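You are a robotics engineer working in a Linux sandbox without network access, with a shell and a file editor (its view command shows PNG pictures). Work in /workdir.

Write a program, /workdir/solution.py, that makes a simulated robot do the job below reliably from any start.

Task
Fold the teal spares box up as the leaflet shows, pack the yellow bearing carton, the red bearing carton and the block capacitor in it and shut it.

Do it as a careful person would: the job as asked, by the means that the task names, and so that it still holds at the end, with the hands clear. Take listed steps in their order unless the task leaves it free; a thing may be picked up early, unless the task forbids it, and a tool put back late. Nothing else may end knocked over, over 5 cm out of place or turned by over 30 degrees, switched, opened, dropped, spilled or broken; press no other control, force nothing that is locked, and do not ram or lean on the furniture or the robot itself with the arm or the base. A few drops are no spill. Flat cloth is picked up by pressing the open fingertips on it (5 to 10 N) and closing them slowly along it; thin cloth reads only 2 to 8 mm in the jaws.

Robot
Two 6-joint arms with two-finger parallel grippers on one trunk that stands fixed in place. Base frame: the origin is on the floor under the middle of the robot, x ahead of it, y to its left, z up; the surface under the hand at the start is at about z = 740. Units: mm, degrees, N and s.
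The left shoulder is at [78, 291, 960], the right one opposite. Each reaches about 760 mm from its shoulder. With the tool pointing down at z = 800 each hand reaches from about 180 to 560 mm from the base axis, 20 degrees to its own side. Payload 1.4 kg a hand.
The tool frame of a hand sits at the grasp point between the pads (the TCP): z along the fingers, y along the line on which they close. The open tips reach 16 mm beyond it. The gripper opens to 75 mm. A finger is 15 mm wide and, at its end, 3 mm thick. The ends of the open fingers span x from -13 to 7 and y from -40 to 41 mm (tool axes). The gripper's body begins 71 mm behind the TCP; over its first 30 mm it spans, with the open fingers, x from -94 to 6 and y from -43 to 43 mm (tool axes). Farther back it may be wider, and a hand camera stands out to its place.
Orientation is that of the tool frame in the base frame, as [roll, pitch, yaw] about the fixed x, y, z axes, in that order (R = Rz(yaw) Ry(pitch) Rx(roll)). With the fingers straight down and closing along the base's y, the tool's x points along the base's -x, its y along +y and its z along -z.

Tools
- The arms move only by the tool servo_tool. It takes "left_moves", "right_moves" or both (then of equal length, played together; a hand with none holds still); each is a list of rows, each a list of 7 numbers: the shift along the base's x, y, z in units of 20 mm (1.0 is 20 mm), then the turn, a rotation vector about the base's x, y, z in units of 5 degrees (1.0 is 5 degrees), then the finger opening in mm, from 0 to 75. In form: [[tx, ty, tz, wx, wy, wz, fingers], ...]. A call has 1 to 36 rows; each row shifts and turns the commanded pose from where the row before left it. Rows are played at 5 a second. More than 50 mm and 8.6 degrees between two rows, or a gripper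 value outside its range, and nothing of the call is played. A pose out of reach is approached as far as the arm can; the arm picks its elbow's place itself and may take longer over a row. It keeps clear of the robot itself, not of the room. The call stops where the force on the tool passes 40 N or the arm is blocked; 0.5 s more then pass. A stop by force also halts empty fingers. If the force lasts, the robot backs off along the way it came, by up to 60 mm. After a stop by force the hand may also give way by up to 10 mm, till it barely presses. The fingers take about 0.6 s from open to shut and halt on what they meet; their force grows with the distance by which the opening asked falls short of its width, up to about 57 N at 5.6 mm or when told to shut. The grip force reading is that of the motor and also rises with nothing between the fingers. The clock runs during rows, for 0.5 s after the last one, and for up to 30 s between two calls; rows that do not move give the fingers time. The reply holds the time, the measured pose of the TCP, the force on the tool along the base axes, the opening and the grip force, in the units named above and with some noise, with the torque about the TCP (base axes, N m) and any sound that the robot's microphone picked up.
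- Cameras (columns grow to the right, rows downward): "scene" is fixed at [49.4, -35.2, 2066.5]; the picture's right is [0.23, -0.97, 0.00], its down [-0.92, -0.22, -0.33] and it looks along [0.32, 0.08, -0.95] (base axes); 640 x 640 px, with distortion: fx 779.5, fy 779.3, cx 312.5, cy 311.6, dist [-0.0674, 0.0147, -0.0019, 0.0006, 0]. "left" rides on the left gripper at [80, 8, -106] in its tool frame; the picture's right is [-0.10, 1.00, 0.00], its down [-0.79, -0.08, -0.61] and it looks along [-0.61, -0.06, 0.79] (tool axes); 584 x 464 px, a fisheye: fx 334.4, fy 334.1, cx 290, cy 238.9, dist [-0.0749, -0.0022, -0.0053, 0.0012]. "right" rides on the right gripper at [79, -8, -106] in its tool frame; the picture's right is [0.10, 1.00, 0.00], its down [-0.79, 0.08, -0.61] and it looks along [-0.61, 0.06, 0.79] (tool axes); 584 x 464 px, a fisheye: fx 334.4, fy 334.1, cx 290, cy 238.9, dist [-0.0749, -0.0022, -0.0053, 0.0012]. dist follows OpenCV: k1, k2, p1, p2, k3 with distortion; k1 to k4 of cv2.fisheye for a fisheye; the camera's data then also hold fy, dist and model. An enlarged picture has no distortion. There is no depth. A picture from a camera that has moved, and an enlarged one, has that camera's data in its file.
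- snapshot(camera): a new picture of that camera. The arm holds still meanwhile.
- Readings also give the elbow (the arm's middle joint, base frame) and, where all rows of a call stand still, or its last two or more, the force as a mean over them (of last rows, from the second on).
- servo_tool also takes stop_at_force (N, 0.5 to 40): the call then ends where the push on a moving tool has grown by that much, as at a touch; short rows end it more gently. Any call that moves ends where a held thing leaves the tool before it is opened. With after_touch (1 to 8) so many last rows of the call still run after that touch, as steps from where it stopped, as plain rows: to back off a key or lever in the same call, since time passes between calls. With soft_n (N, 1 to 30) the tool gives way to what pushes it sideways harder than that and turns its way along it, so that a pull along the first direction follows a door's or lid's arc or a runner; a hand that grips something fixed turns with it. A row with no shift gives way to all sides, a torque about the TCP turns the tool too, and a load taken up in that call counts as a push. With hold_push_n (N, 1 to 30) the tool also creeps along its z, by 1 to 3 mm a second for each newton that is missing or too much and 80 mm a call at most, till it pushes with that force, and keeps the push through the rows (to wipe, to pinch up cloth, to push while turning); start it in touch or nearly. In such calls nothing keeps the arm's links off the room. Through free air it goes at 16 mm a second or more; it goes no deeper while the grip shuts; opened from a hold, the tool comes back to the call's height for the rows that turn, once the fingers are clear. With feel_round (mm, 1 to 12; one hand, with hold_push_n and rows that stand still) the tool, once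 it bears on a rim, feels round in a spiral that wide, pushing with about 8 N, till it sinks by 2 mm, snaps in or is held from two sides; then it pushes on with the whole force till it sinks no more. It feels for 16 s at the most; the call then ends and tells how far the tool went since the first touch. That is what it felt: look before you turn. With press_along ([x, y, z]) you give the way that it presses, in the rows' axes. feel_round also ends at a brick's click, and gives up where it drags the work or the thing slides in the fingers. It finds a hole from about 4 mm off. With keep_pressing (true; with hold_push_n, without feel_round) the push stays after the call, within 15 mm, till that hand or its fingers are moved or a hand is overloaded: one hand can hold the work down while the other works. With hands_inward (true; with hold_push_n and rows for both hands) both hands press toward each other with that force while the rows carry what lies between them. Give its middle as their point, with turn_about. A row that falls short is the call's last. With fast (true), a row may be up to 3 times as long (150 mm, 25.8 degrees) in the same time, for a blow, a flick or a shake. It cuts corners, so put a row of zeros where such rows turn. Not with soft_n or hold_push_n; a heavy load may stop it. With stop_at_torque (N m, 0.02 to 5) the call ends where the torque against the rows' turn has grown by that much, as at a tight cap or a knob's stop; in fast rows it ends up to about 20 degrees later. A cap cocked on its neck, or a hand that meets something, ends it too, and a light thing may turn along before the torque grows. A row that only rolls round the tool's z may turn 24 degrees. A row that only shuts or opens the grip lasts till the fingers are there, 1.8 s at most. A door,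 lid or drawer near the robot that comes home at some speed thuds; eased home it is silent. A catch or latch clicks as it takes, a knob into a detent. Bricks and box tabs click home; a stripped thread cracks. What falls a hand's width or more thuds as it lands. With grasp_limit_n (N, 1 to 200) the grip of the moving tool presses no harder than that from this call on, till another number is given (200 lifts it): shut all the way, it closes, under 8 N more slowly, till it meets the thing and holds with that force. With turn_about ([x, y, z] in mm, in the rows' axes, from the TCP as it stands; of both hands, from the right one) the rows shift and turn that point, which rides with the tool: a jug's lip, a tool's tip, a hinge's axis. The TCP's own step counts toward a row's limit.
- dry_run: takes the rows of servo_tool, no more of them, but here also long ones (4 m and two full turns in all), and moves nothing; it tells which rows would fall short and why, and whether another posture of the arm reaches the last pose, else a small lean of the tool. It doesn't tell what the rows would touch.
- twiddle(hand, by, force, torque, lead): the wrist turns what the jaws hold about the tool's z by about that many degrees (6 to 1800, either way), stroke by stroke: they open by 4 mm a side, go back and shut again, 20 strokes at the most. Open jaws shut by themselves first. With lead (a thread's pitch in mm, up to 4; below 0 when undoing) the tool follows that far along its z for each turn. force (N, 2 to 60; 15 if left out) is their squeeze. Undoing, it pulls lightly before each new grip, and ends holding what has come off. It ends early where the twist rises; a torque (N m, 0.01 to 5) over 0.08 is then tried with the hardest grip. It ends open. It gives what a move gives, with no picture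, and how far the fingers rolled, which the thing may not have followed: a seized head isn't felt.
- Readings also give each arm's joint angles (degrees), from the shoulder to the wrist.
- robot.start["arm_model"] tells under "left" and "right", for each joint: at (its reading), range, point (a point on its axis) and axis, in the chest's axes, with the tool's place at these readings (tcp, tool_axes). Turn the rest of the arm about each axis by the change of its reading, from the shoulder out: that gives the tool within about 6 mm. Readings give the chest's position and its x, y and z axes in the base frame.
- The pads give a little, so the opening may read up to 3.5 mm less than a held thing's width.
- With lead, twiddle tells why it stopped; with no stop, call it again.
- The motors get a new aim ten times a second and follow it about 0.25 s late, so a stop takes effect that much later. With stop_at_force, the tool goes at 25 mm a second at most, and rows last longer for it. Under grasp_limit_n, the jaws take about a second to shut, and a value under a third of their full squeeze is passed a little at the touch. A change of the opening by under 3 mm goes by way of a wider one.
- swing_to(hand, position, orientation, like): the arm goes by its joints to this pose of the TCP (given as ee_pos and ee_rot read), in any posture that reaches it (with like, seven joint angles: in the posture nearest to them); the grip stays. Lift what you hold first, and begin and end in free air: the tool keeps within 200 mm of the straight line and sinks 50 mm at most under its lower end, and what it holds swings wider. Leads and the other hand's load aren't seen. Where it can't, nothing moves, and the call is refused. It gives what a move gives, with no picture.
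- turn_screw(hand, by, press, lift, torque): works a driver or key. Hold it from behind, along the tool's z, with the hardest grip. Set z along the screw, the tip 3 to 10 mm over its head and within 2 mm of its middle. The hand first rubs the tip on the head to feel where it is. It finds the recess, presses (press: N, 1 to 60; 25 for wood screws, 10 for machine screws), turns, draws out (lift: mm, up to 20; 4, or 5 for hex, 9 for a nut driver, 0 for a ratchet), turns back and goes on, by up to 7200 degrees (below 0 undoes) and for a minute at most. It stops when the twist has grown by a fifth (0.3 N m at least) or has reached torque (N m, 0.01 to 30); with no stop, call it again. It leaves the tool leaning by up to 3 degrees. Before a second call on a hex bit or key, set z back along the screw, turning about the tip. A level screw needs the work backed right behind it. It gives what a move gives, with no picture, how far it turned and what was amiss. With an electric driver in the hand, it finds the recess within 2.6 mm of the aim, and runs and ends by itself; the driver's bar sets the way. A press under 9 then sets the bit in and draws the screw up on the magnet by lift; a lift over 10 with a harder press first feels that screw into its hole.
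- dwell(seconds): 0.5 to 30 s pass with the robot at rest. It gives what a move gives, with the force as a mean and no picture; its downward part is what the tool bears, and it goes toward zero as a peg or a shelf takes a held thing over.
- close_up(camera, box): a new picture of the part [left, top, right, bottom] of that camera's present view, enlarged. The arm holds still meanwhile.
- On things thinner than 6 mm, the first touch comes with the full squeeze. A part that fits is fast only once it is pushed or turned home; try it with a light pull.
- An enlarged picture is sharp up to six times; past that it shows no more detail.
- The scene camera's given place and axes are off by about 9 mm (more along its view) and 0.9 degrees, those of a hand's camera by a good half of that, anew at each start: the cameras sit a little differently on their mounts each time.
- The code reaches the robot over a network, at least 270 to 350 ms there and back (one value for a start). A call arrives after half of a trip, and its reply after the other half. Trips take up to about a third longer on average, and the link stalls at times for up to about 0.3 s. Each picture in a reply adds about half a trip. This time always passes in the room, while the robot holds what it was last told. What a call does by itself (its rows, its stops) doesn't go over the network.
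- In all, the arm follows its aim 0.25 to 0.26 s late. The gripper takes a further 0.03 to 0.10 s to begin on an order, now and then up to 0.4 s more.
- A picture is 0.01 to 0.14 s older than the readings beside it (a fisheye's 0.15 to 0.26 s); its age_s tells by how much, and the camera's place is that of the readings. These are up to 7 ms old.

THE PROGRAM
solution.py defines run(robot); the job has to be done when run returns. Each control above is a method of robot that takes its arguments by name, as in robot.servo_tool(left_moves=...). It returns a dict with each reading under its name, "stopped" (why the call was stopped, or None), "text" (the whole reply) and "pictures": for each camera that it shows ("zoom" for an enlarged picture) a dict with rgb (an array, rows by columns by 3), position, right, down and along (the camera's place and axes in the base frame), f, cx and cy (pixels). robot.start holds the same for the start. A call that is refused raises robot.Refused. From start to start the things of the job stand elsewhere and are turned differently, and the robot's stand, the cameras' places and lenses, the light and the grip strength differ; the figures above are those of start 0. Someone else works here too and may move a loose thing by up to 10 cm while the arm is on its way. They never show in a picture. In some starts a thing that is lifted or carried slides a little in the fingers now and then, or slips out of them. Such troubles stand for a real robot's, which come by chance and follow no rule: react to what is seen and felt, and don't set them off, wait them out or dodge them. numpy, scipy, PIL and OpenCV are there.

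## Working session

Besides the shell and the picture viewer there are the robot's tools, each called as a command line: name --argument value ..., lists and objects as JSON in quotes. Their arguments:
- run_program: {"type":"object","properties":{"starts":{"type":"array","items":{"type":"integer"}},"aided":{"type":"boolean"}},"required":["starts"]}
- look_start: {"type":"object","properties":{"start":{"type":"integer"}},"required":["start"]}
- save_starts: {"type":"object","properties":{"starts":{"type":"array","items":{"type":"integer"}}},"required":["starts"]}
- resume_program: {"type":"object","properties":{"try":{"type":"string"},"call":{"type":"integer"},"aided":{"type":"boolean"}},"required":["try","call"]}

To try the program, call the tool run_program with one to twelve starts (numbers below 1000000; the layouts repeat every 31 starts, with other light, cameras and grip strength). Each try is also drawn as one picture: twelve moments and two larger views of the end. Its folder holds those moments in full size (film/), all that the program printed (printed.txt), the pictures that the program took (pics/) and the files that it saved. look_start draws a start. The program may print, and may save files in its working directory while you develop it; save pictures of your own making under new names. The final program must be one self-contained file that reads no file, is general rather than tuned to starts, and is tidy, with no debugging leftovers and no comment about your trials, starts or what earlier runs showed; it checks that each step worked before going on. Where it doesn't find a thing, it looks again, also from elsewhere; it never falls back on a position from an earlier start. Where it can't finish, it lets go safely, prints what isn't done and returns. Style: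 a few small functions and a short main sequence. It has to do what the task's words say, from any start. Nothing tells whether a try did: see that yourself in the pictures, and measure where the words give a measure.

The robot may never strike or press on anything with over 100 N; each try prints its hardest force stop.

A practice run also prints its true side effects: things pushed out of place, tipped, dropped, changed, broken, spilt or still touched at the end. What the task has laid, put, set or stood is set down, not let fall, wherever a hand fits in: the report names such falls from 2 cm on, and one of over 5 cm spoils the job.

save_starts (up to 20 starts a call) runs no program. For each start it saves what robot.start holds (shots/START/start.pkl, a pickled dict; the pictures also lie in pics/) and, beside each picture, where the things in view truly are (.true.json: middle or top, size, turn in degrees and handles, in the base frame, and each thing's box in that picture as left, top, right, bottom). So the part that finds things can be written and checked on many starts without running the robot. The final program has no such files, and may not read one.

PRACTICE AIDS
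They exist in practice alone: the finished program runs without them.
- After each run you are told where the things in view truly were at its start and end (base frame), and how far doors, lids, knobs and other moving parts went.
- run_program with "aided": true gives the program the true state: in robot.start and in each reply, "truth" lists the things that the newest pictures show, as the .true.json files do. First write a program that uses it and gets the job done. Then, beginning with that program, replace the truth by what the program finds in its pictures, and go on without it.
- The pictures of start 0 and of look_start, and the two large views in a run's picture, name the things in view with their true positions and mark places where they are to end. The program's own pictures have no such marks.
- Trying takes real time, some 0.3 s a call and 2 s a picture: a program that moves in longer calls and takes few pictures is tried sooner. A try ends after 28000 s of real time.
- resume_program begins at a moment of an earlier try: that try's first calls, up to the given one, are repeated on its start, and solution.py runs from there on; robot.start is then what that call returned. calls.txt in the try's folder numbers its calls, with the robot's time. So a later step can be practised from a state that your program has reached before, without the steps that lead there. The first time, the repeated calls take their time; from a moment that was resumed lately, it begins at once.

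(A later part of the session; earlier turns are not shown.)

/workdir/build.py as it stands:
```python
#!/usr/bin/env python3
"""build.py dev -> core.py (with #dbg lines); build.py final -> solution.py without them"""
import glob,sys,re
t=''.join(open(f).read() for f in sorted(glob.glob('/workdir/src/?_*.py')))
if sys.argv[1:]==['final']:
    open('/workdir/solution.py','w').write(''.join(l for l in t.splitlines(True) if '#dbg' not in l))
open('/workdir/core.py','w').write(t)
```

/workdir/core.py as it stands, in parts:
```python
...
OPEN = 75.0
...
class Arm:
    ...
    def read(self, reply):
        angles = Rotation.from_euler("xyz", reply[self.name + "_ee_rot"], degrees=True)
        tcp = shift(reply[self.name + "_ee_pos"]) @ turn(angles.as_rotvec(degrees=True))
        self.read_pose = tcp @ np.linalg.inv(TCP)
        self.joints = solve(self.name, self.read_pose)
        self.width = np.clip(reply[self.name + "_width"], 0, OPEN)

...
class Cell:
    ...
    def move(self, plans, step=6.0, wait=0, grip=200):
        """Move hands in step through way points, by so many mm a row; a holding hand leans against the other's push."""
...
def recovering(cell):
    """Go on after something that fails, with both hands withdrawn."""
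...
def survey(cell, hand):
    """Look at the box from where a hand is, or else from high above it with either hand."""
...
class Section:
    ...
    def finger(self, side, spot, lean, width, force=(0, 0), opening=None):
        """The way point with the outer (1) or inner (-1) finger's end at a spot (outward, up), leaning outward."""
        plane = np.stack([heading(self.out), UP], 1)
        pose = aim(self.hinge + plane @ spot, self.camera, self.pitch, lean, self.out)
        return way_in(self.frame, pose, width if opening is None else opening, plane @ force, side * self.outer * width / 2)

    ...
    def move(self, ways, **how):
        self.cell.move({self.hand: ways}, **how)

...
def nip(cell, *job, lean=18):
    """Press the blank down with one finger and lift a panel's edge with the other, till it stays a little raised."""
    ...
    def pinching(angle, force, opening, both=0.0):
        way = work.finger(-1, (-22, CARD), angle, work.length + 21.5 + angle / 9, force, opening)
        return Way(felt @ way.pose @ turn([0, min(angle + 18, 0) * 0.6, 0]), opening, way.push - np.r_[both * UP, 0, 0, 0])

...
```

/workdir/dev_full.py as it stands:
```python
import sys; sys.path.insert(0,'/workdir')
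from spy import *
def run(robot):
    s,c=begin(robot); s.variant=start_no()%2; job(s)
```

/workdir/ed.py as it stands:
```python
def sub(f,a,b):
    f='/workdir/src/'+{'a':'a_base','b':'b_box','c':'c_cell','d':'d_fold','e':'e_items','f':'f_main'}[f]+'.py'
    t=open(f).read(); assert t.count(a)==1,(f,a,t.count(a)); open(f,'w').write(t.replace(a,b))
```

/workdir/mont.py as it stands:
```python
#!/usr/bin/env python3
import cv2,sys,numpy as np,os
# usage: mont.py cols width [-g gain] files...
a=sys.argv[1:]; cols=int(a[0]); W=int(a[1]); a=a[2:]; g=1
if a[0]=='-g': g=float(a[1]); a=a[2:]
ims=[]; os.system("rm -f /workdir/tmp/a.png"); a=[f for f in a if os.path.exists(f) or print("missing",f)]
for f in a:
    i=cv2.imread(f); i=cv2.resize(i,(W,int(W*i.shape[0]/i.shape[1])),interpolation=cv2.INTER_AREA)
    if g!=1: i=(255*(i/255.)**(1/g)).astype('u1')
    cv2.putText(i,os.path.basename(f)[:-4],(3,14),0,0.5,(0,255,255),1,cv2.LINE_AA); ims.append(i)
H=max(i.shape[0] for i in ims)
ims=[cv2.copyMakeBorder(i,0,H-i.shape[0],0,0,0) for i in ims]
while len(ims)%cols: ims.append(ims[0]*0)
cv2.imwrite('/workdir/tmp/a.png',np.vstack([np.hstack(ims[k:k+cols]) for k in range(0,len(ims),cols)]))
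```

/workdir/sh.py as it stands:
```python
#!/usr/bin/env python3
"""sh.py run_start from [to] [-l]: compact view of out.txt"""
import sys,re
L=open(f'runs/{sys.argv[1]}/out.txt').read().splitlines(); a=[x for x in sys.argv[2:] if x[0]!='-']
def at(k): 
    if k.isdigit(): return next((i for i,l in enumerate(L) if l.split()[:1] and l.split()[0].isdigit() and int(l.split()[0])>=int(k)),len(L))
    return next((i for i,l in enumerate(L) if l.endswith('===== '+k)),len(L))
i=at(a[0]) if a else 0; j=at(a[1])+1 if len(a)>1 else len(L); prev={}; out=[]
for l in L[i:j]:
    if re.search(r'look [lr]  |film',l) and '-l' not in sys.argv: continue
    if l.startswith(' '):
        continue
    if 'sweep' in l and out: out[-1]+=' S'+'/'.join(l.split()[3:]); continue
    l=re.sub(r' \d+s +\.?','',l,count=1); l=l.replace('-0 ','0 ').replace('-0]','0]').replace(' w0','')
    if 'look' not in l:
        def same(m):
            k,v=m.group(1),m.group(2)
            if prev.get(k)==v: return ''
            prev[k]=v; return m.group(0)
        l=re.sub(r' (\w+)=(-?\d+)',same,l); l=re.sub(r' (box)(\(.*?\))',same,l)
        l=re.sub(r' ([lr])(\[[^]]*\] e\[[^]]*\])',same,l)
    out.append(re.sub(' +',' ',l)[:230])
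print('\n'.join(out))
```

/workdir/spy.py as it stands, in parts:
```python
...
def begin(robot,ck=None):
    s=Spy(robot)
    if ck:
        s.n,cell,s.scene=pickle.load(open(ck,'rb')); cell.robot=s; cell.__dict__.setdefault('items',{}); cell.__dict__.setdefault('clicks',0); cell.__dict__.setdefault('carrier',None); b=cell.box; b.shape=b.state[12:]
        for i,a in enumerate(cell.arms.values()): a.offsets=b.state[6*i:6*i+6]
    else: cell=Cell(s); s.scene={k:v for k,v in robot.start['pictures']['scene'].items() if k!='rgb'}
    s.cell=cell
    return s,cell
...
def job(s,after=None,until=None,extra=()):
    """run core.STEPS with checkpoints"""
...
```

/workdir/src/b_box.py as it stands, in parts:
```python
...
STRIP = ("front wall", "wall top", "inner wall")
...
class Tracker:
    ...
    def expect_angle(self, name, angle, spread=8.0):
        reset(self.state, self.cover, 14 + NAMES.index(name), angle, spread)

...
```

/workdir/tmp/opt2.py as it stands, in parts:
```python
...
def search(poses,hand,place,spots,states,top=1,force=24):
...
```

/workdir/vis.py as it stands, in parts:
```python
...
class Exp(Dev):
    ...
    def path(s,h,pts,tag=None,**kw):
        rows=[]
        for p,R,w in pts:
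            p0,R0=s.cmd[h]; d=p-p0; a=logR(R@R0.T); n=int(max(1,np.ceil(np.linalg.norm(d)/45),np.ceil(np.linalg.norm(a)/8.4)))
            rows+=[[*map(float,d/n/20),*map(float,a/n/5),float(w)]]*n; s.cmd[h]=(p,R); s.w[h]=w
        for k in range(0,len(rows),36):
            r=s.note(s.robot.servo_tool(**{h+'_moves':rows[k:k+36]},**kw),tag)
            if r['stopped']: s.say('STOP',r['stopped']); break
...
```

```bash
cd /workdir; cat > tmp/fw.py <<'E'
import re,glob
for f in sorted(glob.glob('runs/05[17]_start*/out.txt')+glob.glob('runs/04[0-2]_start*/out.txt')):
    t=open(f).read()
    if '===== right_front_ear' not in t: continue
    t=t.split('===== right_front_ear')[1].split('===== front_wall')[0]
    seq=[]
    for l in t.splitlines():
        if '  . ' in l:
            g=lambda k:(re.search(rf' {k}=(-?\d+)',l) or [0,'0'])[1]
            s=f"{g('fw')}/{g('wt')}/{g('iw')}"+('*' if 'click' in l else '')
            if s!='0/0/0' and (not seq or seq[-1]!=s): seq.append(s)
    k=next((i for i,s in enumerate(seq) if int(s.split('/')[0])>72),0)
    print(f[5:17],' '.join(seq[:2]),'..',' '.join(seq[k:k+9]))
E
python3 tmp/fw.py | cut -c1-170
```

```text
041_start124 0/13/35 0/0/12 .. 86/7/22 90/9/24 91/26/34 91/51/34 91/73/34 87/91/34 89/97/58 89/92/68 90/69/111
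041_start125 0/15/33 0/0/11 .. 78/10/22 91/12/23 91/34/32 91/58/32 90/84/30 88/97/37 88/98/53 89/98/58 89/97/62
041_start126 0/13/34 0/2/12 .. 73/11/25 86/8/21 90/10/22 91/28/33 91/56/33 91/83/30 89/97/37 88/98/53 89/98/58
041_start127 0/15/33 0/3/11 .. 86/11/22 91/12/23 91/33/32 91/60/32 90/89/30 88/97/49 89/98/57 89/96/62 90/69/111
041_start128 0/16/30 0/4/10 .. 87/11/19 91/13/20 91/30/29 91/56/29 89/81/29 88/97/31 88/97/40 88/98/54 89/97/62
041_start129 0/10/34 0/0/13 .. 86/9/23 90/10/25 91/29/35 91/55/35 90/81/34 89/97/38 89/97/55 89/97/62 90/69/111
041_start130 0/9/31 0/2/12 .. 81/9/22 91/12/24 91/31/32 91/56/32 91/78/30 90/94/30 89/98/43 88/98/50 88/81/84
041_start131 0/14/32 0/2/10 .. 82/8/20 91/11/21 91/24/29 91/46/29 91/63/29 91/77/29 88/97/28 88/97/40 89/98/55
041_start132 0/13/35 0/0/12 .. 77/8/24 87/7/22 91/10/25 91/26/35 91/53/35 91/80/34 88/96/40 88/97/53 89/97/62
041_start133 0/14/33 0/2/11 .. 82/10/22 91/12/24 91/34/32 91/58/32 91/80/31 88/97/32 88/97/41 88/98/54 89/97/62
041_start134 0/16/32 0/2/10 .. 86/11/21 91/13/22 91/33/31 91/58/31 91/86/30 88/97/41 88/98/52 89/97/62 90/69/111
041_start135 0/15/33 0/2/11 .. 87/10/21 91/13/23 91/35/32 91/61/32 91/87/30 88/97/41 88/98/54 89/97/62 90/69/111
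042_start136 0/15/29 0/2/8 .. 86/9/17 91/17/25 91/39/28 91/59/28 91/80/27 88/97/28 88/98/38 89/98/57 89/97/62
042_start137 0/12/34 0/0/12 .. 87/7/22 91/15/31 91/39/34 91/65/34 91/89/32 88/97/42 89/98/58 89/97/62 90/69/111
042_start138 0/13/34 0/0/11 .. 88/7/22 91/22/33 91/52/34 90/78/33 88/97/38 88/97/53 89/97/62 90/69/111 90/78/103
042_start140 0/11/35 0/0/12 .. 74/9/26 86/7/22 91/14/32 91/34/36 91/60/36 91/73/37 87/91/38 88/89/54 89/96/58
042_start141 0/10/31 0/0/12 .. 78/10/23 86/9/22 91/22/32 91/51/33 91/74/33 88/94/32 88/97/47 88/97/54 89/97/62
042_start143 0/8/33 0/0/11 .. 84/8/21 91/14/28 91/36/33 91/58/33 91/75/33 88/95/32 88/97/48 88/97/53 89/96/64
042_start144 0/13/34 0/0/11 .. 79/8/22 87/7/20 91/17/31 91/37/33 91/59/33 91/80/32 88/97/34 88/97/52 88/97/54
042_start145 0/14/34 0/0/12 .. 86/8/21 91/18/31 91/45/32 91/69/32 91/87/31 88/97/38 89/98/56 89/97/62 90/70/111
042_start146 0/13/32 0/3/11 .. 86/9/21 91/18/30 91/41/32 91/63/32 90/86/31 88/97/41 88/98/50 89/97/62 90/70/110
042_start147 0/12/31 0/0/10 .. 73/10/23 85/8/19 91/14/26 91/34/30 91/57/30 91/72/31 88/95/29 88/97/38 88/98/54
051_start148 0/13/33 0/0/11 .. 80/8/21 91/12/25 91/35/32 91/59/32 90/86/30 90/98/37 89/98/54 89/97/62 90/70/111
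051_start150 0/12/35 0/0/12 .. 87/7/22 91/15/32 91/39/35 91/63/35 91/83/33 88/97/37 88/98/52 89/84/82 90/68/111
051_start151 0/14/31 0/0/10 .. 82/8/20 91/14/25 91/38/30 91/61/30 91/75/30 88/96/29 88/97/45 89/98/58 89/83/81
051_start152 0/11/32 0/2/11 .. 81/8/21 91/14/26 91/37/31 91/60/31 91/85/29 88/98/33 88/98/45 89/98/61 89/97/62
051_start153 0/13/34 0/0/11 .. 81/7/22 91/11/25 91/36/32 91/65/32 90/89/30 88/97/42 88/98/54 89/97/62 90/70/110
051_start154 0/11/35 0/0/12 .. 87/7/22 91/20/32 91/44/34 91/67/34 91/88/32 88/96/39 88/97/52 89/98/58 89/96/63
051_start155 0/16/31 0/2/10 .. 79/10/20 91/13/22 91/30/29 91/57/29 91/72/29 88/96/28 88/97/43 89/98/61 89/96/63
051_start156 0/13/34 0/0/11 .. 86/9/22 91/20/32 91/44/34 91/71/33 88/95/32 88/97/53 91/76/91 90/69/111 90/75/105
051_start157 0/13/35 0/2/12 .. 78/9/24 86/8/23 91/19/33 91/50/35 91/75/35 88/96/38 88/97/51 89/95/64 90/69/111
051_start158 0/14/32 0/0/10 .. 74/11/22 87/8/19 91/19/29 91/44/32 91/67/32 91/89/30 89/97/36 89/98/56 89/97/62
051_start159 0/12/36 0/0/12 .. 76/8/24 88/7/22 91/17/33 91/41/35 91/68/34 87/92/32 88/97/45 89/98/56 89/93/67
057_start167 0/12/38 0/0/14 .. 84/8/25 91/15/34 91/36/38 91/61/38 88/88/36 88/89/58 89/96/61 89/92/70 90/69/111
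057_start169 0/14/34 0/0/11 .. 86/9/22 91/19/32 91/51/34 91/78/33 88/97/38 88/97/53 89/97/62 90/69/111 90/80/100*
057_start171 0/12/35 0/0/12 .. 82/8/23 91/13/29 91/34/34 91/59/34 91/76/34 88/96/34 88/97/43 88/98/54 89/97/62
057_start172 0/15/31 0/2/10 .. 85/9/19 91/18/28 91/44/30 91/66/30 91/89/28 89/97/35 89/98/48 89/98/51 89/97/62
057_start174 0/13/34 0/0/11 .. 78/8/22 90/6/20 91/20/32 91/40/34 91/63/34 91/82/33 88/97/34 88/97/45 88/98/53
057_start175 0/13/32 0/0/10 .. 76/10/41 91/12/44 91/15/74 87/12/111 90/12/130 90/13/131 90/14/132 90/15/132 90/15/131
057_start176 0/13/34 0/2/11 .. 86/8/22 91/18/32 91/46/34 91/69/34 90/88/34 88/97/37 88/97/49 89/98/55 89/94/66
057_start177 0/10/33 0/2/12 .. 76/10/24 86/8/23 91/16/32 91/42/35 91/67/35 91/87/33 88/97/44 88/97/50 89/97/62
057_start178 0/15/30 0/2/9 .. 85/9/18 91/16/25 91/37/28 91/56/28 91/71/29 91/82/28 88/97/33 89/97/56 89/98/59
057_start185 0/15/32 0/2/10 .. 86/10/20 91/19/29 91/42/31 91/65/31 91/86/30 89/98/32 89/98/46 89/98/57 89/97/62
057_start189 0/14/33 0/0/10 .. 76/9/22 88/8/20 91/23/31 91/53/31 91/80/30 88/97/35 88/98/47 89/98/60 89/96/63
```

```bash
cd /workdir; python3 - <<'E'
from ed import sub
sub('d','''    work.move([pinching(level, (-3, -20), 0, 4)] * 5 + [pinching(angle, (-6, -25), 0) for angle in np.arange(-4, -lean - 1, -7)], grip=15)
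    work.move([pinching(-lean, (0, -force), OPEN) for force in (15, 5, 1)]
              + [work.finger(-1, (-22, 55), -8, work.length + 20, opening=OPEN)], step=13)
    cell.box.expect_angle(work.name, 11, 3)
''','''    cell.box.expect_angle(work.name, 4, 4)
    work.move([pinching(level, (-3, -20), 0, 4)] * 5 + [pinching(angle, (-6, -25), 0) for angle in np.arange(-4, -lean - 1, -7)], grip=15)
    cell.box.expect_angle(work.name, 11, 3)
    work.move([pinching(-lean, (0, -force), OPEN) for force in (15, 5, 1)]
              + [work.finger(-1, (-22, 55), -8, work.length + 20, opening=OPEN)], step=13)
''')
sub('f','if sum(map(cell.box.angle, STRIP)) < 12:','if sum(map(cell.box.angle, STRIP)) < 6:')
sub('d','''    work.move([work.finger(-1, (-19, 20), -14, 30, (3, -5))], wait=1)
''','''    with suppress(Trouble):
        work.move([work.finger(-1, (-19, 20), -14, 30, (3, -5))], wait=1)
''')
sub('b','(50, 30, 30), (52, 52, 62), (89, 85, 94)]','(50, 5, 78), (50, 30, 30), (52, 52, 62), (89, 85, 94)]')
E
./build.py; cat dev_res.py; cat > solution.py <<'E'
import sys; sys.path.insert(0,'/workdir')
from spy import *
def run(robot):
    s,c=begin(robot,'/workdir/runs/057_start175/ck_right_front_ear.pkl')
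    for _ in range(2):
        with recovering(c): nip(c, "inner wall", "left", 90, 0, lean=32)
        survey(c,'left')
    job(s,after='right_front_ear',until='front_wall')
E
sed -n 183,187p runs/057_start175/calls.txt | cut -c1-100
```

```text
import sys; sys.path.insert(0,'/workdir')
from spy import *
def run(robot):
    s,c=begin(robot,f'/workdir/runs/042_start{start_no()}/ck_block_capacitor.pkl')
    for n,a in zip(STRIP,(89,85,94)): c.box.expect_angle(n,a,2)
    real=core.tuck_flap; k=[0]
    def failing(back,front,ajar):
        k[0]+=1
        if k[0]==1:
            back.move([back.finger(0,on_lid(90,72,70,-3),30,0,(-1,-3))],wait=10)
            raise Trouble('induced')
        real(back,front,ajar)
    core.tuck_flap=failing
    job(s,after='block_capacitor')
183 421.4 s servo_tool
184 421.6 s snapshot
185 425.2 s servo_tool
186 425.5 s snapshot
187 427.5 s servo_tool
```

resume_program --try "057_start175" --call 183 --aided true

```text
start 175: the program ran to its end; ended at 640 s after 114 calls; force stops 0; side effects: none; picture: runs/060_start175/film.png
truly, at the start (base frame, mm): teal spares box middle [403.0, -59.0, 741.0], turned 139.0 degrees; bearing carton middle [419.0, 452.0, 748.0], turned -101.0 degrees; teal spares box inside top [402.0, -60.0, 743.0], turned 139.0 degrees; bearing carton middle [552.0, 269.0, 748.0], turned 132.0 degrees; block capacitor middle [418.0, -336.0, 750.0], turned 151.0 degrees; teal spares box right front ear middle [391.0, 80.0, 741.0], turned to -0.0 degrees (shut 90.0, open 0.0); teal spares box right side middle [327.0, 7.0, 741.0], turned to -0.0 degrees (shut 90.0, open 0.0); teal spares box inner wall middle [501.0, 54.0, 741.0], turned to 0.0 degrees (shut 90.0, open 0.0); teal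 spares box wall top middle [483.0, 34.0, 741.0], turned to -0.0 degrees (shut 90.0, open 0.0); teal spares box front wall middle [465.0, 13.0, 741.0], turned to -0.0 degrees (shut 90.0, open 0.0); teal spares box left lid wing middle [347.0, -261.0, 741.0], turned to 0.0 degrees (shut 90.0, open 0.0); teal spares box lid flap middle [224.0, -265.0, 741.0], turned to 0.0 degrees (shut 90.0, open 0.0); teal spares box right back ear middle [264.0, -65.0, 741.0], turned to 0.0 degrees (shut 90.0, open 0.0); teal spares box lid middle [281.0, -200.0, 741.0], turned to 0.0 degrees (shut 90.0, open 0.0); teal spares box left back ear middle [416.0, -197.0, 741.0], turned to 0.0 degrees (shut 90.0, open 0.0); teal spares box left front ear middle [543.0, -51.0, 741.0], turned to -0.0 degrees (shut 90.0, open 0.0)
truly, at the end (base frame, mm): teal spares box middle [375.0, 50.0, 742.0], turned -172.0 degrees; bearing carton middle [419.0, 452.0, 748.0], turned -101.0 degrees; teal spares box inside top [376.0, 48.0, 743.0], turned -172.0 degrees; bearing carton middle [552.0, 269.0, 748.0], turned 132.0 degrees; block capacitor middle [553.0, -368.0, 750.0], turned 80.0 degrees; teal spares box inner wall middle [363.0, 137.0, 791.0], turned to 76.2 degrees (shut 90.0, open 0.0); teal spares box right back ear middle [334.0, -26.0, 768.0], turned to 87.9 degrees (shut 90.0, open 0.0); teal spares box wall top middle [360.0, 157.0, 777.0], turned to 33.2 degrees (shut 90.0, open 0.0); teal spares box right front ear middle [317.0, 109.0, 768.0], turned to 91.8 degrees (shut 90.0, open 0.0); teal spares box left back ear middle [435.0, -12.0, 767.0], turned to 87.7 degrees (shut 90.0, open 0.0); teal spares box front wall middle [363.0, 139.0, 757.0], turned to 41.3 degrees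 (shut 90.0, open 0.0); teal spares box left front ear middle [414.0, 124.0, 767.0], turned to 90.8 degrees (shut 90.0, open 0.0); teal spares box back wall middle [389.0, -45.0, 742.0], turned to 0.1 degrees (shut 90.0, open 0.0); teal spares box right side middle [297.0, 39.0, 766.0], turned to 84.6 degrees (shut 90.0, open 0.0); teal spares box left side middle [452.0, 61.0, 766.0], turned to 87.0 degrees (shut 90.0, open 0.0); teal spares box lid middle [402.0, -135.0, 742.0], turned to -0.1 degrees (shut 90.0, open 0.0)
truly, parts that move: teal spares box right front ear turns from 90 (shut) to 0 (open) degrees: -0 at the start, -14 to 155.4 on the way, 91.8 at the end; teal spares box right side turns from 90 (shut) to 0 (open) degrees: -0 at the start, -0 to 141.3 on the way, 84.6 at the end; teal spares box inner wall turns from 90 (shut) to 0 (open) degrees: 0 at the start, 0 to 130 on the way, 76.2 at the end; teal spares box wall top turns from 90 (shut) to 0 (open) degrees: -0 at the start, -0.2 to 59.5 on the way, 33.2 at the end; teal spares box front wall turns from 90 (shut) to 0 (open) degrees: -0 at the start, -3 to 90.6 on the way, 41.3 at the end; teal spares box left lid wing turns from 90 (shut) to 0 (open) degrees: 0 at the start, 0 to 0.5 on the way, 0.4 at the end; teal spares box lid flap turns from 90 (shut) to 0 (open) degrees: 0 at the start, 0 to 0.3 on the way, 0.2 at the end; teal spares box right back ear turns from 90 (shut) to 0 (open) degrees: 0 at the start, -14 to 155.3 on the way, 87.9 at the end
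```

```bash
cd /workdir; ./sh.py 060_start175 216 275 | cut -c1-200; ./mont.py 3 500 $(ls runs/060_start175/pics/*zoom*.png | head -3)
```

```text
216 l[-83 -1 80] e[6 -1 8] w44 F[2 0 0] r[38 -4 4] e[-2 -5 2] F[-1 0 -22] box(369,50,0,-79,t0) iw=44 wt=12 rbe=88 lbe=88 fw=74 lfe=92 rs=84 rfe=88 ls=87  S86/86/0.8
217 l[-62 2 67] e[16 2 2] w45 F[6 0 -5] r[38 -4 5] e[-3 -4 2] F[-3 0 -22] iw=47 wt=14 fw=91 rfe=91  S39/64/1.0
218 l[-57 2 50] e[3 2 -3] w44 F[1 0 -6] r[38 -4 4] e[-3 -5 1] F[0 0 -22] wt=16 iw=80  S82/89/0.8
219 l[-61 1 38] e[-6 1 -3] w42 F[-2 0 -5] r[38 -5 4] e[-2 -5 1] F[1 0 -22] wt=15 iw=110 fw=87 rfe=89 rs=85  S107/119/0.8
220 l[-64 1 30] e[-4 1 0] w37 F[-4 0 -3] r[38 -3 5] e[-2 -3 2] F[2 0 -22] iw=128 fw=90 lfe=90 rfe=90 rs=86  S137/143/0.8
221 l[-64 1 31] e[0 1 4] w35 F[-5 0 -2] r[39 -3 5] e[-1 -4 2] F[2 0 -22] iw=129 wt=16  S150/142/0.8
222 l[-65 1 30] e[0 1 4] w35 F[-5 0 -2] r[39 -3 5] e[-1 -3 2] F[3 0 -22] iw=130 rs=87  S150/145/0.9
223 l[-65 1 29] e[-1 1 3] w35 F[-6 0 -2] r[39 -3 5] e[-2 -3 2] F[3 0 -22] wt=18  S150/147/1.0
224 l[-63 0 29] e[4 0 3] w30 F[-3 0 -5] r[39 -3 5] e[-1 -3 2] F[2 0 -22] iw=129 wt=21 
225 l[-69 0 30] e[2 0 6] w15 F[0 0 -4] r[38 -4 4] e[-2 -5 1] F[0 0 -22] wt=48 iw=125 fw=91 rs=88 ls=88 
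226 l[-70 -1 30] e[2 -1 6] w16 F[0 0 -9] F[0 0 -22] wt=59 iw=121 
227 l[-69 -1 26] e[2 -1 3] w13 F[0 0 -6] F[0 0 -22] iw=120 fw=90 
228 l[-70 -1 26] e[1 -1 2] w13 F[0 0 -22] wt=60 
229 l[-70 -2 66] e[-2 -2 1] w36 r[38 -4 4] e[-3 -5 1] F[0 0 -22] iw=76 wt=32 fw=52 lfe=89 rfe=88 rs=85 ls=87 
230 l[-62 2 62] e[3 2 2] F[0 0 -22] iw=83 fw=40 
231 l[-63 2 52] e[3 2 1] F[0 0 -6] F[0 0 -22] iw=93 fw=36 wt=34 lfe=90 rfe=91 rs=90 ls=90 
232 l[-63 3 53] e[2 3 2] F[0 0 -18] r[38 -4 4] e[-3 -4 1] F[0 0 -22] 
233 l[-64 -1 82] e[1 -1 1] r[38 -4 4] e[-3 -5 1] F[0 0 -22] iw=76 wt=32 fw=41 rs=85 ls=87 
234 r[40 -5 64] e[2 -1 -1] box(368,51,0,-79,t0) 
235look l 118 0.1 [21 52 52 62] [366.9 38.3 -81.3] off [-2.3 0.1 -0.9 -0.8 -0.6 0.3] fw=40 wt=45 iw=63 ls=87 lfe=91 lbe=89 rs=86 rfe=91 rbe=88
235AGAIN
236 l[-182 -1 64] e[1 -1 0] r[41 0 66] e[1 0 1] 
237look r 193 0.1 [3] [367.5 38.3 -81.3] off [-2.7 -0.2 0.8 3.6 -0.3 -2.8] fw=40 wt=44 iw=64 ls=87 lfe=90 lbe=88 rs=85 rfe=91 rbe=88
238 r[42 -2 11] e[2 -2 0] 
239 r[40 -4 4] e[0 -4 1] F[0 0 -22] 
240look l 146 0.3 [4] [366.6 38.8 -81.2] off [-2.2 0.1 -1.0 -1.0 -0.5 0.3] fw=41 wt=43 iw=65 ls=87 lfe=90 lbe=88 rs=85 rfe=91 rbe=88
241 l[-75 0 29] e[0 0 0] w74 r[39 -3 4] e[-1 -3 1] F[0 0 -22] 
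242 l[-50 0 52] e[18 0 12] w75 F[5 0 4] r[37 -2 5] e[-4 -3 2] F[-3 0 -22] fw=72  S22/57/1.0
243 l[-36 1 58] e[4 1 4] w75 F[4 0 1] F[-2 0 -22] fw=90 rfe=92  S74/74/0.8
244 l[-62 0 42] e[-5 0 -5] w44 F[-2 0 -7] r[39 -1 5] e[-2 -2 2] F[1 0 -22] iw=85 wt=34 fw=77 lfe=91 rfe=88 rs=87 ls=88 
245 l[-61 -1 36] e[-3 -1 3] w39 F[-4 0 -5] r[39 -2 5] e[-1 -2 2] F[2 0 -22] iw=100 wt=30 fw=81 lfe=89 rfe=89 rs=89 ls=89  S31/28/1.0
246 l[-54 -2 37] e[7 -2 8] w36 F[-5 0 -4] r[29 7 15] e[-11 6 12] F[3 0 -22] box(369,48,1,-78,t0) iw=102 wt=32 fw=85 rs=88 ls=88 stopped in row 2 (left hand): the held thing left the tool; the commande
246TROUBLE a move was stopped: stopped in row 2 (left hand): the held thing left the tool; the commanded pose is now the measured one (146, 0.3, [4])
248 l[-61 -2 81] e[-5 0 -4] w48 r[42 -7 76] e[9 -10 -9] w12 box(369,45,0,-78,t0) iw=76 fw=52 lfe=88 rfe=87 rs=85 ls=87 
249look l 124 0.1 [25 52 52 62] [365.7 36.1 -80.8] off [-1.8 0.1 -0.5 -1.1 -0.7 0.5] fw=51 wt=49 iw=60 ls=87 lfe=90 lbe=88 rs=86 rfe=91 rbe=87
249AGAIN
252 l[-183 -1 62] e[0 -1 -1] r[40 0 65] e[0 0 0] 
253look r 186 0.1 [6] [365.8 34.9 -80.6] off [-2.4 -0.2 0.8 3.5 -0.4 -2.7] fw=51 wt=45 iw=64 ls=87 lfe=88 lbe=88 rs=85 rfe=93 rbe=88
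254 r[40 0 11] e[0 0 -1] 
255 r[39 -3 3] e[-1 -3 1] F[0 0 -22] 
256look l 157 0.4 [4] [366.5 35.1 -80.7] off [-1.8 -0.1 -0.5 -1.2 -0.6 0.6] fw=52 wt=43 iw=65 ls=88 lfe=88 lbe=88 rs=85 rfe=93 rbe=88
257 l[-70 0 38] e[1 0 1] w75 r[38 -5 3] e[-2 -4 0] F[0 0 -22] 
258 l[-45 0 55] e[14 0 9] w75 F[5 0 4] r[36 -3 5] e[-4 -2 2] F[-2 0 -22] fw=80 rfe=88 rs=84  S24/51/1.0
259 l[-36 0 57] e[4 0 3] w75 F[4 0 1] r[35 -3 5] e[-5 -3 2] F[-2 0 -22] fw=90 lfe=90 rfe=92  S59/59/0.8
260 l[-61 -1 38] e[-4 -1 -8] w44 F[-2 0 -7] r[37 -3 4] e[-3 -2 2] F[1 0 -22] iw=88 wt=33 fw=79 lfe=91 rfe=88 rs=87 ls=88 
261 l[-62 -1 35] e[-2 -1 5] w37 F[-5 0 -4] r[37 -2 4] e[-3 -2 2] F[2 0 -22] iw=104 wt=30 fw=83 lfe=89 rfe=89 rs=89 ls=89  S41/32/1.0
262 l[-77 -2 20] e[-14 -2 -8] w35 F[-6 0 -4] r[38 -2 5] e[-2 -2 2] F[3 0 -22] fw=90 iw=123 wt=50 lfe=90 rfe=90  S50/55/1.1
263 l[-74 -2 23] e[-7 -2 -3] w31 F[-3 0 -5] r[37 -2 5] e[-3 -2 2] F[2 0 -22] wt=49 
264 l[-71 -1 21] e[0 -1 -2] w14 F[0 0 -4] r[36 -3 5] e[-4 -3 2] F[0 0 -22] iw=122 fw=91 wt=58 
265 l[-70 2 30] e[3 2 6] w16 F[0 0 -9] r[36 -2 6] e[-4 -1 3] F[0 0 -22] box(372,45,5,-80,t3) iw=121 bw=4 
266 l[-70 3 21] e[0 3 -3] w14 F[0 0 -6] r[36 -2 4] e[-4 -1 1] F[0 0 -22] box(372,45,0,-80,t0) iw=120 wt=59 
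267 l[-70 3 21] e[0 3 -2] w14 F[0 0 -22] fw=90 wt=60 
268 l[-69 -1 64] e[-1 -1 -2] w36 F[0 0 -22] iw=76 wt=33 fw=52 rfe=88 lfe=88 rs=85 ls=87 
269 l[-63 1 61] e[3 1 1] r[36 -2 4] e[-4 -1 2] F[0 0 -22] iw=81 fw=40 
270 l[-64 1 51] e[1 1 0] F[0 0 -6] r[36 -2 4] e[-4 -1 1] F[0 0 -22] iw=92 fw=36 wt=35 rfe=91 lfe=90 rs=90 ls=90 
271 l[-63 2 52] e[2 2 1] F[0 0 -18] F[0 0 -22] rfe=92 
272 l[-65 -1 81] e[1 -1 0] F[0 0 -22] iw=76 wt=33 fw=41 rs=85 ls=87 
273 r[36 -3 63] e[0 -1 -2] box(372,48,0,-80,t0) 
274look l 116 0.2 [36 36 57 25 52 62] [370.2 34.7 -82.3] off [-2.2 0.1 -0.6 -1.0 -0.3 0.2] fw=38 wt=50 iw=62 ls=88 lfe=91 lbe=89 rs=86 rfe=91 rbe=88
274AGAIN
275 l[-183 0 63] e[0 0 -1] r[40 0 65] e[0 0 1] 
```

View /workdir/tmp/a.png

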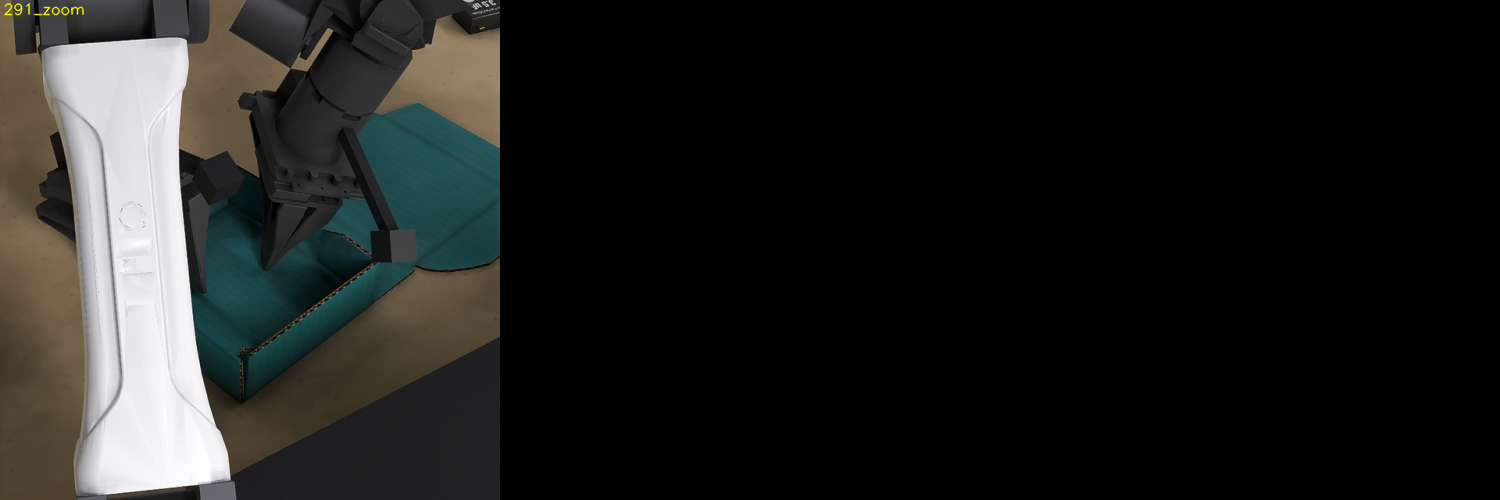

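```bash
cd /workdir; python3 - <<'E'
from ed import sub
sub('b','(50, 5, 78), (50, 30, 30)','(50, 30, 30)')
E
./build.py; cp dev_full.py solution.py
```

```text
(no output)
```

run_program --starts '[213,214,215,216,217,218,219,220,221,222,223,243]' --aided true

```text
start 213: the program ran to its end; ended at 964 s after 444 calls; force stops 0; side effects: none; picture: runs/061_start213/film.png
truly, at the start (base frame, mm): teal spares box middle [382.0, -102.0, 741.0], turned 172.0 degrees; bearing carton middle [483.0, 325.0, 748.0], turned 52.0 degrees; teal spares box inside top [381.0, -104.0, 743.0], turned 172.0 degrees; bearing carton middle [498.0, 165.0, 748.0], turned -72.0 degrees; block capacitor middle [584.0, -357.0, 750.0], turned -26.0 degrees; teal spares box back wall middle [368.0, -197.0, 741.0], turned to -0.0 degrees (shut 90.0, open 0.0); teal spares box right back ear middle [269.0, -182.0, 741.0], turned to 0.0 degrees (shut 90.0, open 0.0); teal spares box lid middle [355.0, -287.0, 741.0], turned to 0.0 degrees (shut 90.0, open 0.0); teal spares box right lid wing middle [266.0, -277.0, 741.0], turned to 0.0 degrees (shut 90.0, open 0.0); teal spares box inner wall middle [403.0, 46.0, 741.0], turned to 0.0 degrees (shut 90.0, open 0.0); teal spares box right front ear middle [296.0, 8.0, 741.0], turned to -0.0 degrees (shut 90.0, open 0.0); teal spares box wall top middle [399.0, 20.0, 741.0], turned to -0.0 degrees (shut 90.0, open 0.0); teal spares box right side middle [282.0, -88.0, 741.0], turned to -0.0 degrees (shut 90.0, open 0.0); teal spares box front wall middle [395.0, -7.0, 741.0], turned to -0.0 degrees (shut 90.0, open 0.0); teal spares box left back ear middle [468.0, -211.0, 741.0], turned to 0.0 degrees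 (shut 90.0, open 0.0); teal spares box left lid wing middle [444.0, -302.0, 741.0], turned to 0.0 degrees (shut 90.0, open 0.0)
truly, at the end (base frame, mm): teal spares box middle [353.0, 88.0, 741.0], turned -179.0 degrees; bearing carton middle [318.0, 97.0, 751.0], turned 1.0 degrees; teal spares box inside top [353.0, 86.0, 743.0], turned -179.0 degrees; bearing carton middle [380.0, 101.0, 751.0], turned -179.0 degrees; teal spares box wall top middle [352.0, 156.0, 790.0], turned to 88.8 degrees (shut 90.0, open 0.0); teal spares box front wall middle [351.0, 160.0, 766.0], turned to 89.4 degrees (shut 90.0, open 0.0); teal spares box inner wall middle [352.0, 152.0, 766.0], turned to 90.4 degrees (shut 90.0, open 0.0); teal spares box right front ear middle [304.0, 155.0, 766.0], turned to 89.6 degrees (shut 90.0, open 0.0); teal spares box lid flap middle [352.0, 148.0, 768.0], turned to 86.4 degrees (shut 90.0, open 0.0); teal spares box left front ear middle [399.0, 157.0, 766.0], turned to 89.6 degrees (shut 90.0, open 0.0); teal spares box lid middle [353.0, 81.0, 789.0], turned to 93.2 degrees (shut 90.0, open 0.0); teal spares box right lid wing middle [281.0, 82.0, 771.0], turned to 92.1 degrees (shut 90.0, open 0.0); teal spares box right side middle [276.0, 86.0, 766.0], turned to 89.3 degrees (shut 90.0, open 0.0); teal spares box left side middle [429.0, 89.0, 766.0], turned to 89.6 degrees (shut 90.0, open 0.0); teal spares box right back ear middle [304.0, 18.0, 766.0], turned to 89.4 degrees (shut 90.0, open 0.0); teal spares box back wall middle [354.0, 15.0, 766.0], turned to 87.4 degrees (shut 90.0, open 0.0)
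truly, parts that move: teal spares box back wall turns from 90 (shut) to 0 (open) degrees: -0 at the start, -0.8 to 90.5 on the way, 87.4 at the end; teal spares box right back ear turns from 90 (shut) to 0 (open) degrees: 0 at the start, -17.8 to 155.4 on the way, 89.4 at the end; teal spares box lid turns from 90 (shut) to 0 (open) degrees: 0 at the start, -0.3 to 93.3 on the way, 93.2 at the end; teal spares box right lid wing turns from 90 (shut) to 0 (open) degrees: 0 at the start, 0 to 169.3 on the way, 92.1 at the end; teal spares box inner wall turns from 90 (shut) to 0 (open) degrees: 0 at the start, 0 to 110.1 on the way, 90.4 at the end; teal spares box right front ear turns from 90 (shut) to 0 (open) degrees: -0 at the start, -18.2 to 155.6 on the way, 89.6 at the end; teal spares box wall top turns from 90 (shut) to 0 (open) degrees: -0 at the start, -0.2 to 97.6 on the way, 88.8 at the end; teal spares box right side turns from 90 (shut) to 0 (open) degrees: -0 at the start, -0 to 142.6 on the way, 89.3 at the end

start 214: the program ran to its end; ended at 1035 s after 450 calls; force stops 0; side effects: none; picture: runs/061_start214/film.png
truly, at the start (base frame, mm): teal spares box middle [424.0, -132.0, 741.0], turned -16.0 degrees; bearing carton middle [466.0, 344.0, 748.0], turned 117.0 degrees; teal spares box inside top [425.0, -131.0, 743.0], turned -16.0 degrees; bearing carton middle [370.0, 194.0, 748.0], turned 135.0 degrees; block capacitor middle [573.0, -312.0, 750.0], turned 177.0 degrees; teal spares box inner wall middle [383.0, -277.0, 741.0], turned to 0.0 degrees (shut 90.0, open 0.0); teal spares box wall top middle [390.0, -251.0, 741.0], turned to -0.0 degrees (shut 90.0, open 0.0); teal spares box left front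 ear middle [301.0, -198.0, 741.0], turned to -0.0 degrees (shut 90.0, open 0.0); teal spares box front wall middle [398.0, -224.0, 741.0], turned to -0.0 degrees (shut 90.0, open 0.0); teal spares box right front ear middle [494.0, -254.0, 741.0], turned to -0.0 degrees (shut 90.0, open 0.0)
truly, at the end (base frame, mm): teal spares box middle [338.0, 91.0, 741.0], turned -174.0 degrees; teal spares box inside top [338.0, 89.0, 743.0], turned -174.0 degrees; teal spares box wall top middle [331.0, 159.0, 790.0], turned to 89.1 degrees (shut 90.0, open 0.0); teal spares box front wall middle [330.0, 162.0, 766.0], turned to 89.4 degrees (shut 90.0, open 0.0); teal spares box inner wall middle [331.0, 155.0, 766.0], turned to 90.0 degrees (shut 90.0, open 0.0); teal spares box right front ear middle [284.0, 154.0, 766.0], turned to 89.6 degrees (shut 90.0, open 0.0); teal spares box left front ear middle [378.0, 164.0, 766.0], turned to 89.6 degrees (shut 90.0, open 0.0); teal spares box lid flap middle [332.0, 151.0, 764.0], turned to 84.7 degrees (shut 90.0, open 0.0); teal spares box lid middle [339.0, 84.0, 787.0], turned to 95.0 degrees (shut 90.0, open 0.0); teal spares box right side middle [262.0, 83.0, 766.0], turned to 89.7 degrees (shut 90.0, open 0.0); teal spares box right lid wing middle [268.0, 79.0, 768.0], turned to 93.9 degrees (shut 90.0, open 0.0); teal spares box left side middle [414.0, 99.0, 766.0], turned to 89.7 degrees (shut 90.0, open 0.0); teal spares box left lid wing middle [408.0, 93.0, 768.0], turned to 95.4 degrees (shut 90.0, open 0.0); teal spares box right back ear middle [295.0, 18.0, 766.0], turned to 89.4 degrees (shut 90.0, open 0.0); teal spares box back wall middle [345.0, 19.0, 766.0], turned to 87.6 degrees (shut 90.0, open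 0.0); teal spares box left back ear middle [394.0, 28.0, 766.0], turned to 89.4 degrees (shut 90.0, open 0.0)
truly, parts that move: teal spares box inner wall turns from 90 (shut) to 0 (open) degrees: 0 at the start, 0 to 111 on the way, 90 at the end; teal spares box wall top turns from 90 (shut) to 0 (open) degrees: -0 at the start, -0.3 to 97.5 on the way, 89.1 at the end; teal spares box left front ear turns from 90 (shut) to 0 (open) degrees: -0 at the start, -27 to 153.7 on the way, 89.6 at the end; teal spares box front wall turns from 90 (shut) to 0 (open) degrees: -0 at the start, -1.7 to 90.6 on the way, 89.4 at the end; teal spares box right front ear turns from 90 (shut) to 0 (open) degrees: -0 at the start, -20.8 to 155.3 on the way, 89.6 at the end; teal spares box right side turns from 90 (shut) to 0 (open) degrees: -0 at the start, -0 to 143.5 on the way, 89.7 at the end; teal spares box back wall turns from 90 (shut) to 0 (open) degrees: -0 at the start, -3.1 to 90.5 on the way, 87.6 at the end; teal spares box left side turns from 90 (shut) to 0 (open) degrees: -0 at the start, -0.1 to 145.8 on the way, 89.7 at the end

start 215: the program ran to its end; ended at 936 s after 427 calls; force stops 0; side effects: none; picture: runs/061_start215/film.png
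truly, at the start (base frame, mm): teal spares box middle [498.0, -47.0, 741.0], turned -142.0 degrees; bearing carton middle [275.0, -6.0, 748.0], turned -45.0 degrees; teal spares box inside top [499.0, -48.0, 743.0], turned -142.0 degrees; bearing carton middle [483.0, 138.0, 748.0], turned 117.0 degrees; block capacitor middle [421.0, -384.0, 750.0], turned -158.0 degrees; teal spares box right side middle [419.0, -109.0, 741.0], turned to -0.0 degrees (shut 90.0, open 0.0); teal spares box right front ear middle [359.0, -32.0, 741.0], turned to -0.0 degrees (shut 90.0, open 0.0); teal spares box right back ear middle [478.0, -184.0, 741.0], turned to 0.0 degrees (shut 90.0, open 0.0); teal spares box inner wall middle [405.0, 71.0, 741.0], turned to 0.0 degrees (shut 90.0, open 0.0); teal spares box wall top middle [422.0, 50.0, 741.0], turned to -0.0 degrees (shut 90.0, open 0.0); teal spares box front wall middle [439.0, 29.0, 741.0], turned to -0.0 degrees (shut 90.0, open 0.0); teal spares box right lid wing middle [544.0, -251.0, 741.0], turned to 0.0 degrees (shut 90.0, open 0.0); teal spares box back wall middle [557.0, -122.0, 741.0], turned to -0.0 degrees (shut 90.0, open 0.0); teal spares box left front ear middle [517.0, 92.0, 741.0], turned to -0.0 degrees (shut 90.0, open 0.0); teal spares box lid middle [613.0, -193.0, 741.0], turned to 0.0 degrees (shut 90.0, open 0.0); teal spares box left side middle [577.0, 15.0, 741.0], turned to -0.0 degrees (shut 90.0, open 0.0)
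truly, at the end (base frame, mm): teal spares box middle [348.0, 95.0, 741.0], turned -172.0 degrees; teal spares box inside top [349.0, 93.0, 743.0], turned -172.0 degrees; bearing carton middle [373.0, 117.0, 751.0], turned 8.0 degrees; teal spares box wall top middle [339.0, 163.0, 790.0], turned to 89.4 degrees (shut 90.0, open 0.0); teal spares box front wall middle [339.0, 166.0, 766.0], turned to 89.4 degrees (shut 90.0, open 0.0); teal spares box inner wall middle [340.0, 159.0, 766.0], turned to 89.7 degrees (shut 90.0, open 0.0); teal spares box left front ear middle [386.0, 169.0, 766.0], turned to 89.6 degrees (shut 90.0, open 0.0); teal spares box lid middle [349.0, 88.0, 788.0], turned to 93.8 degrees (shut 90.0, open 0.0); teal spares box left lid wing middle [419.0, 100.0, 770.0], turned to 95.2 degrees (shut 90.0, open 0.0); teal spares box left side middle [424.0, 106.0, 766.0], turned to 89.4 degrees (shut 90.0, open 0.0); teal spares box right lid wing middle [278.0, 81.0, 770.0], turned to 92.1 degrees (shut 90.0, open 0.0); teal spares box right side middle [272.0, 85.0, 766.0], turned to 89.4 degrees (shut 90.0, open 0.0); teal spares box left back ear middle [407.0, 34.0, 766.0], turned to 89.4 degrees (shut 90.0, open 0.0); teal spares box back wall middle [358.0, 23.0, 766.0], turned to 87.5 degrees (shut 90.0, open 0.0); teal spares box right back ear middle [309.0, 20.0, 766.0], turned to 89.4 degrees (shut 90.0, open 0.0); box leaflet middle [745.0, 250.0, 873.0], turned -90.0 degrees
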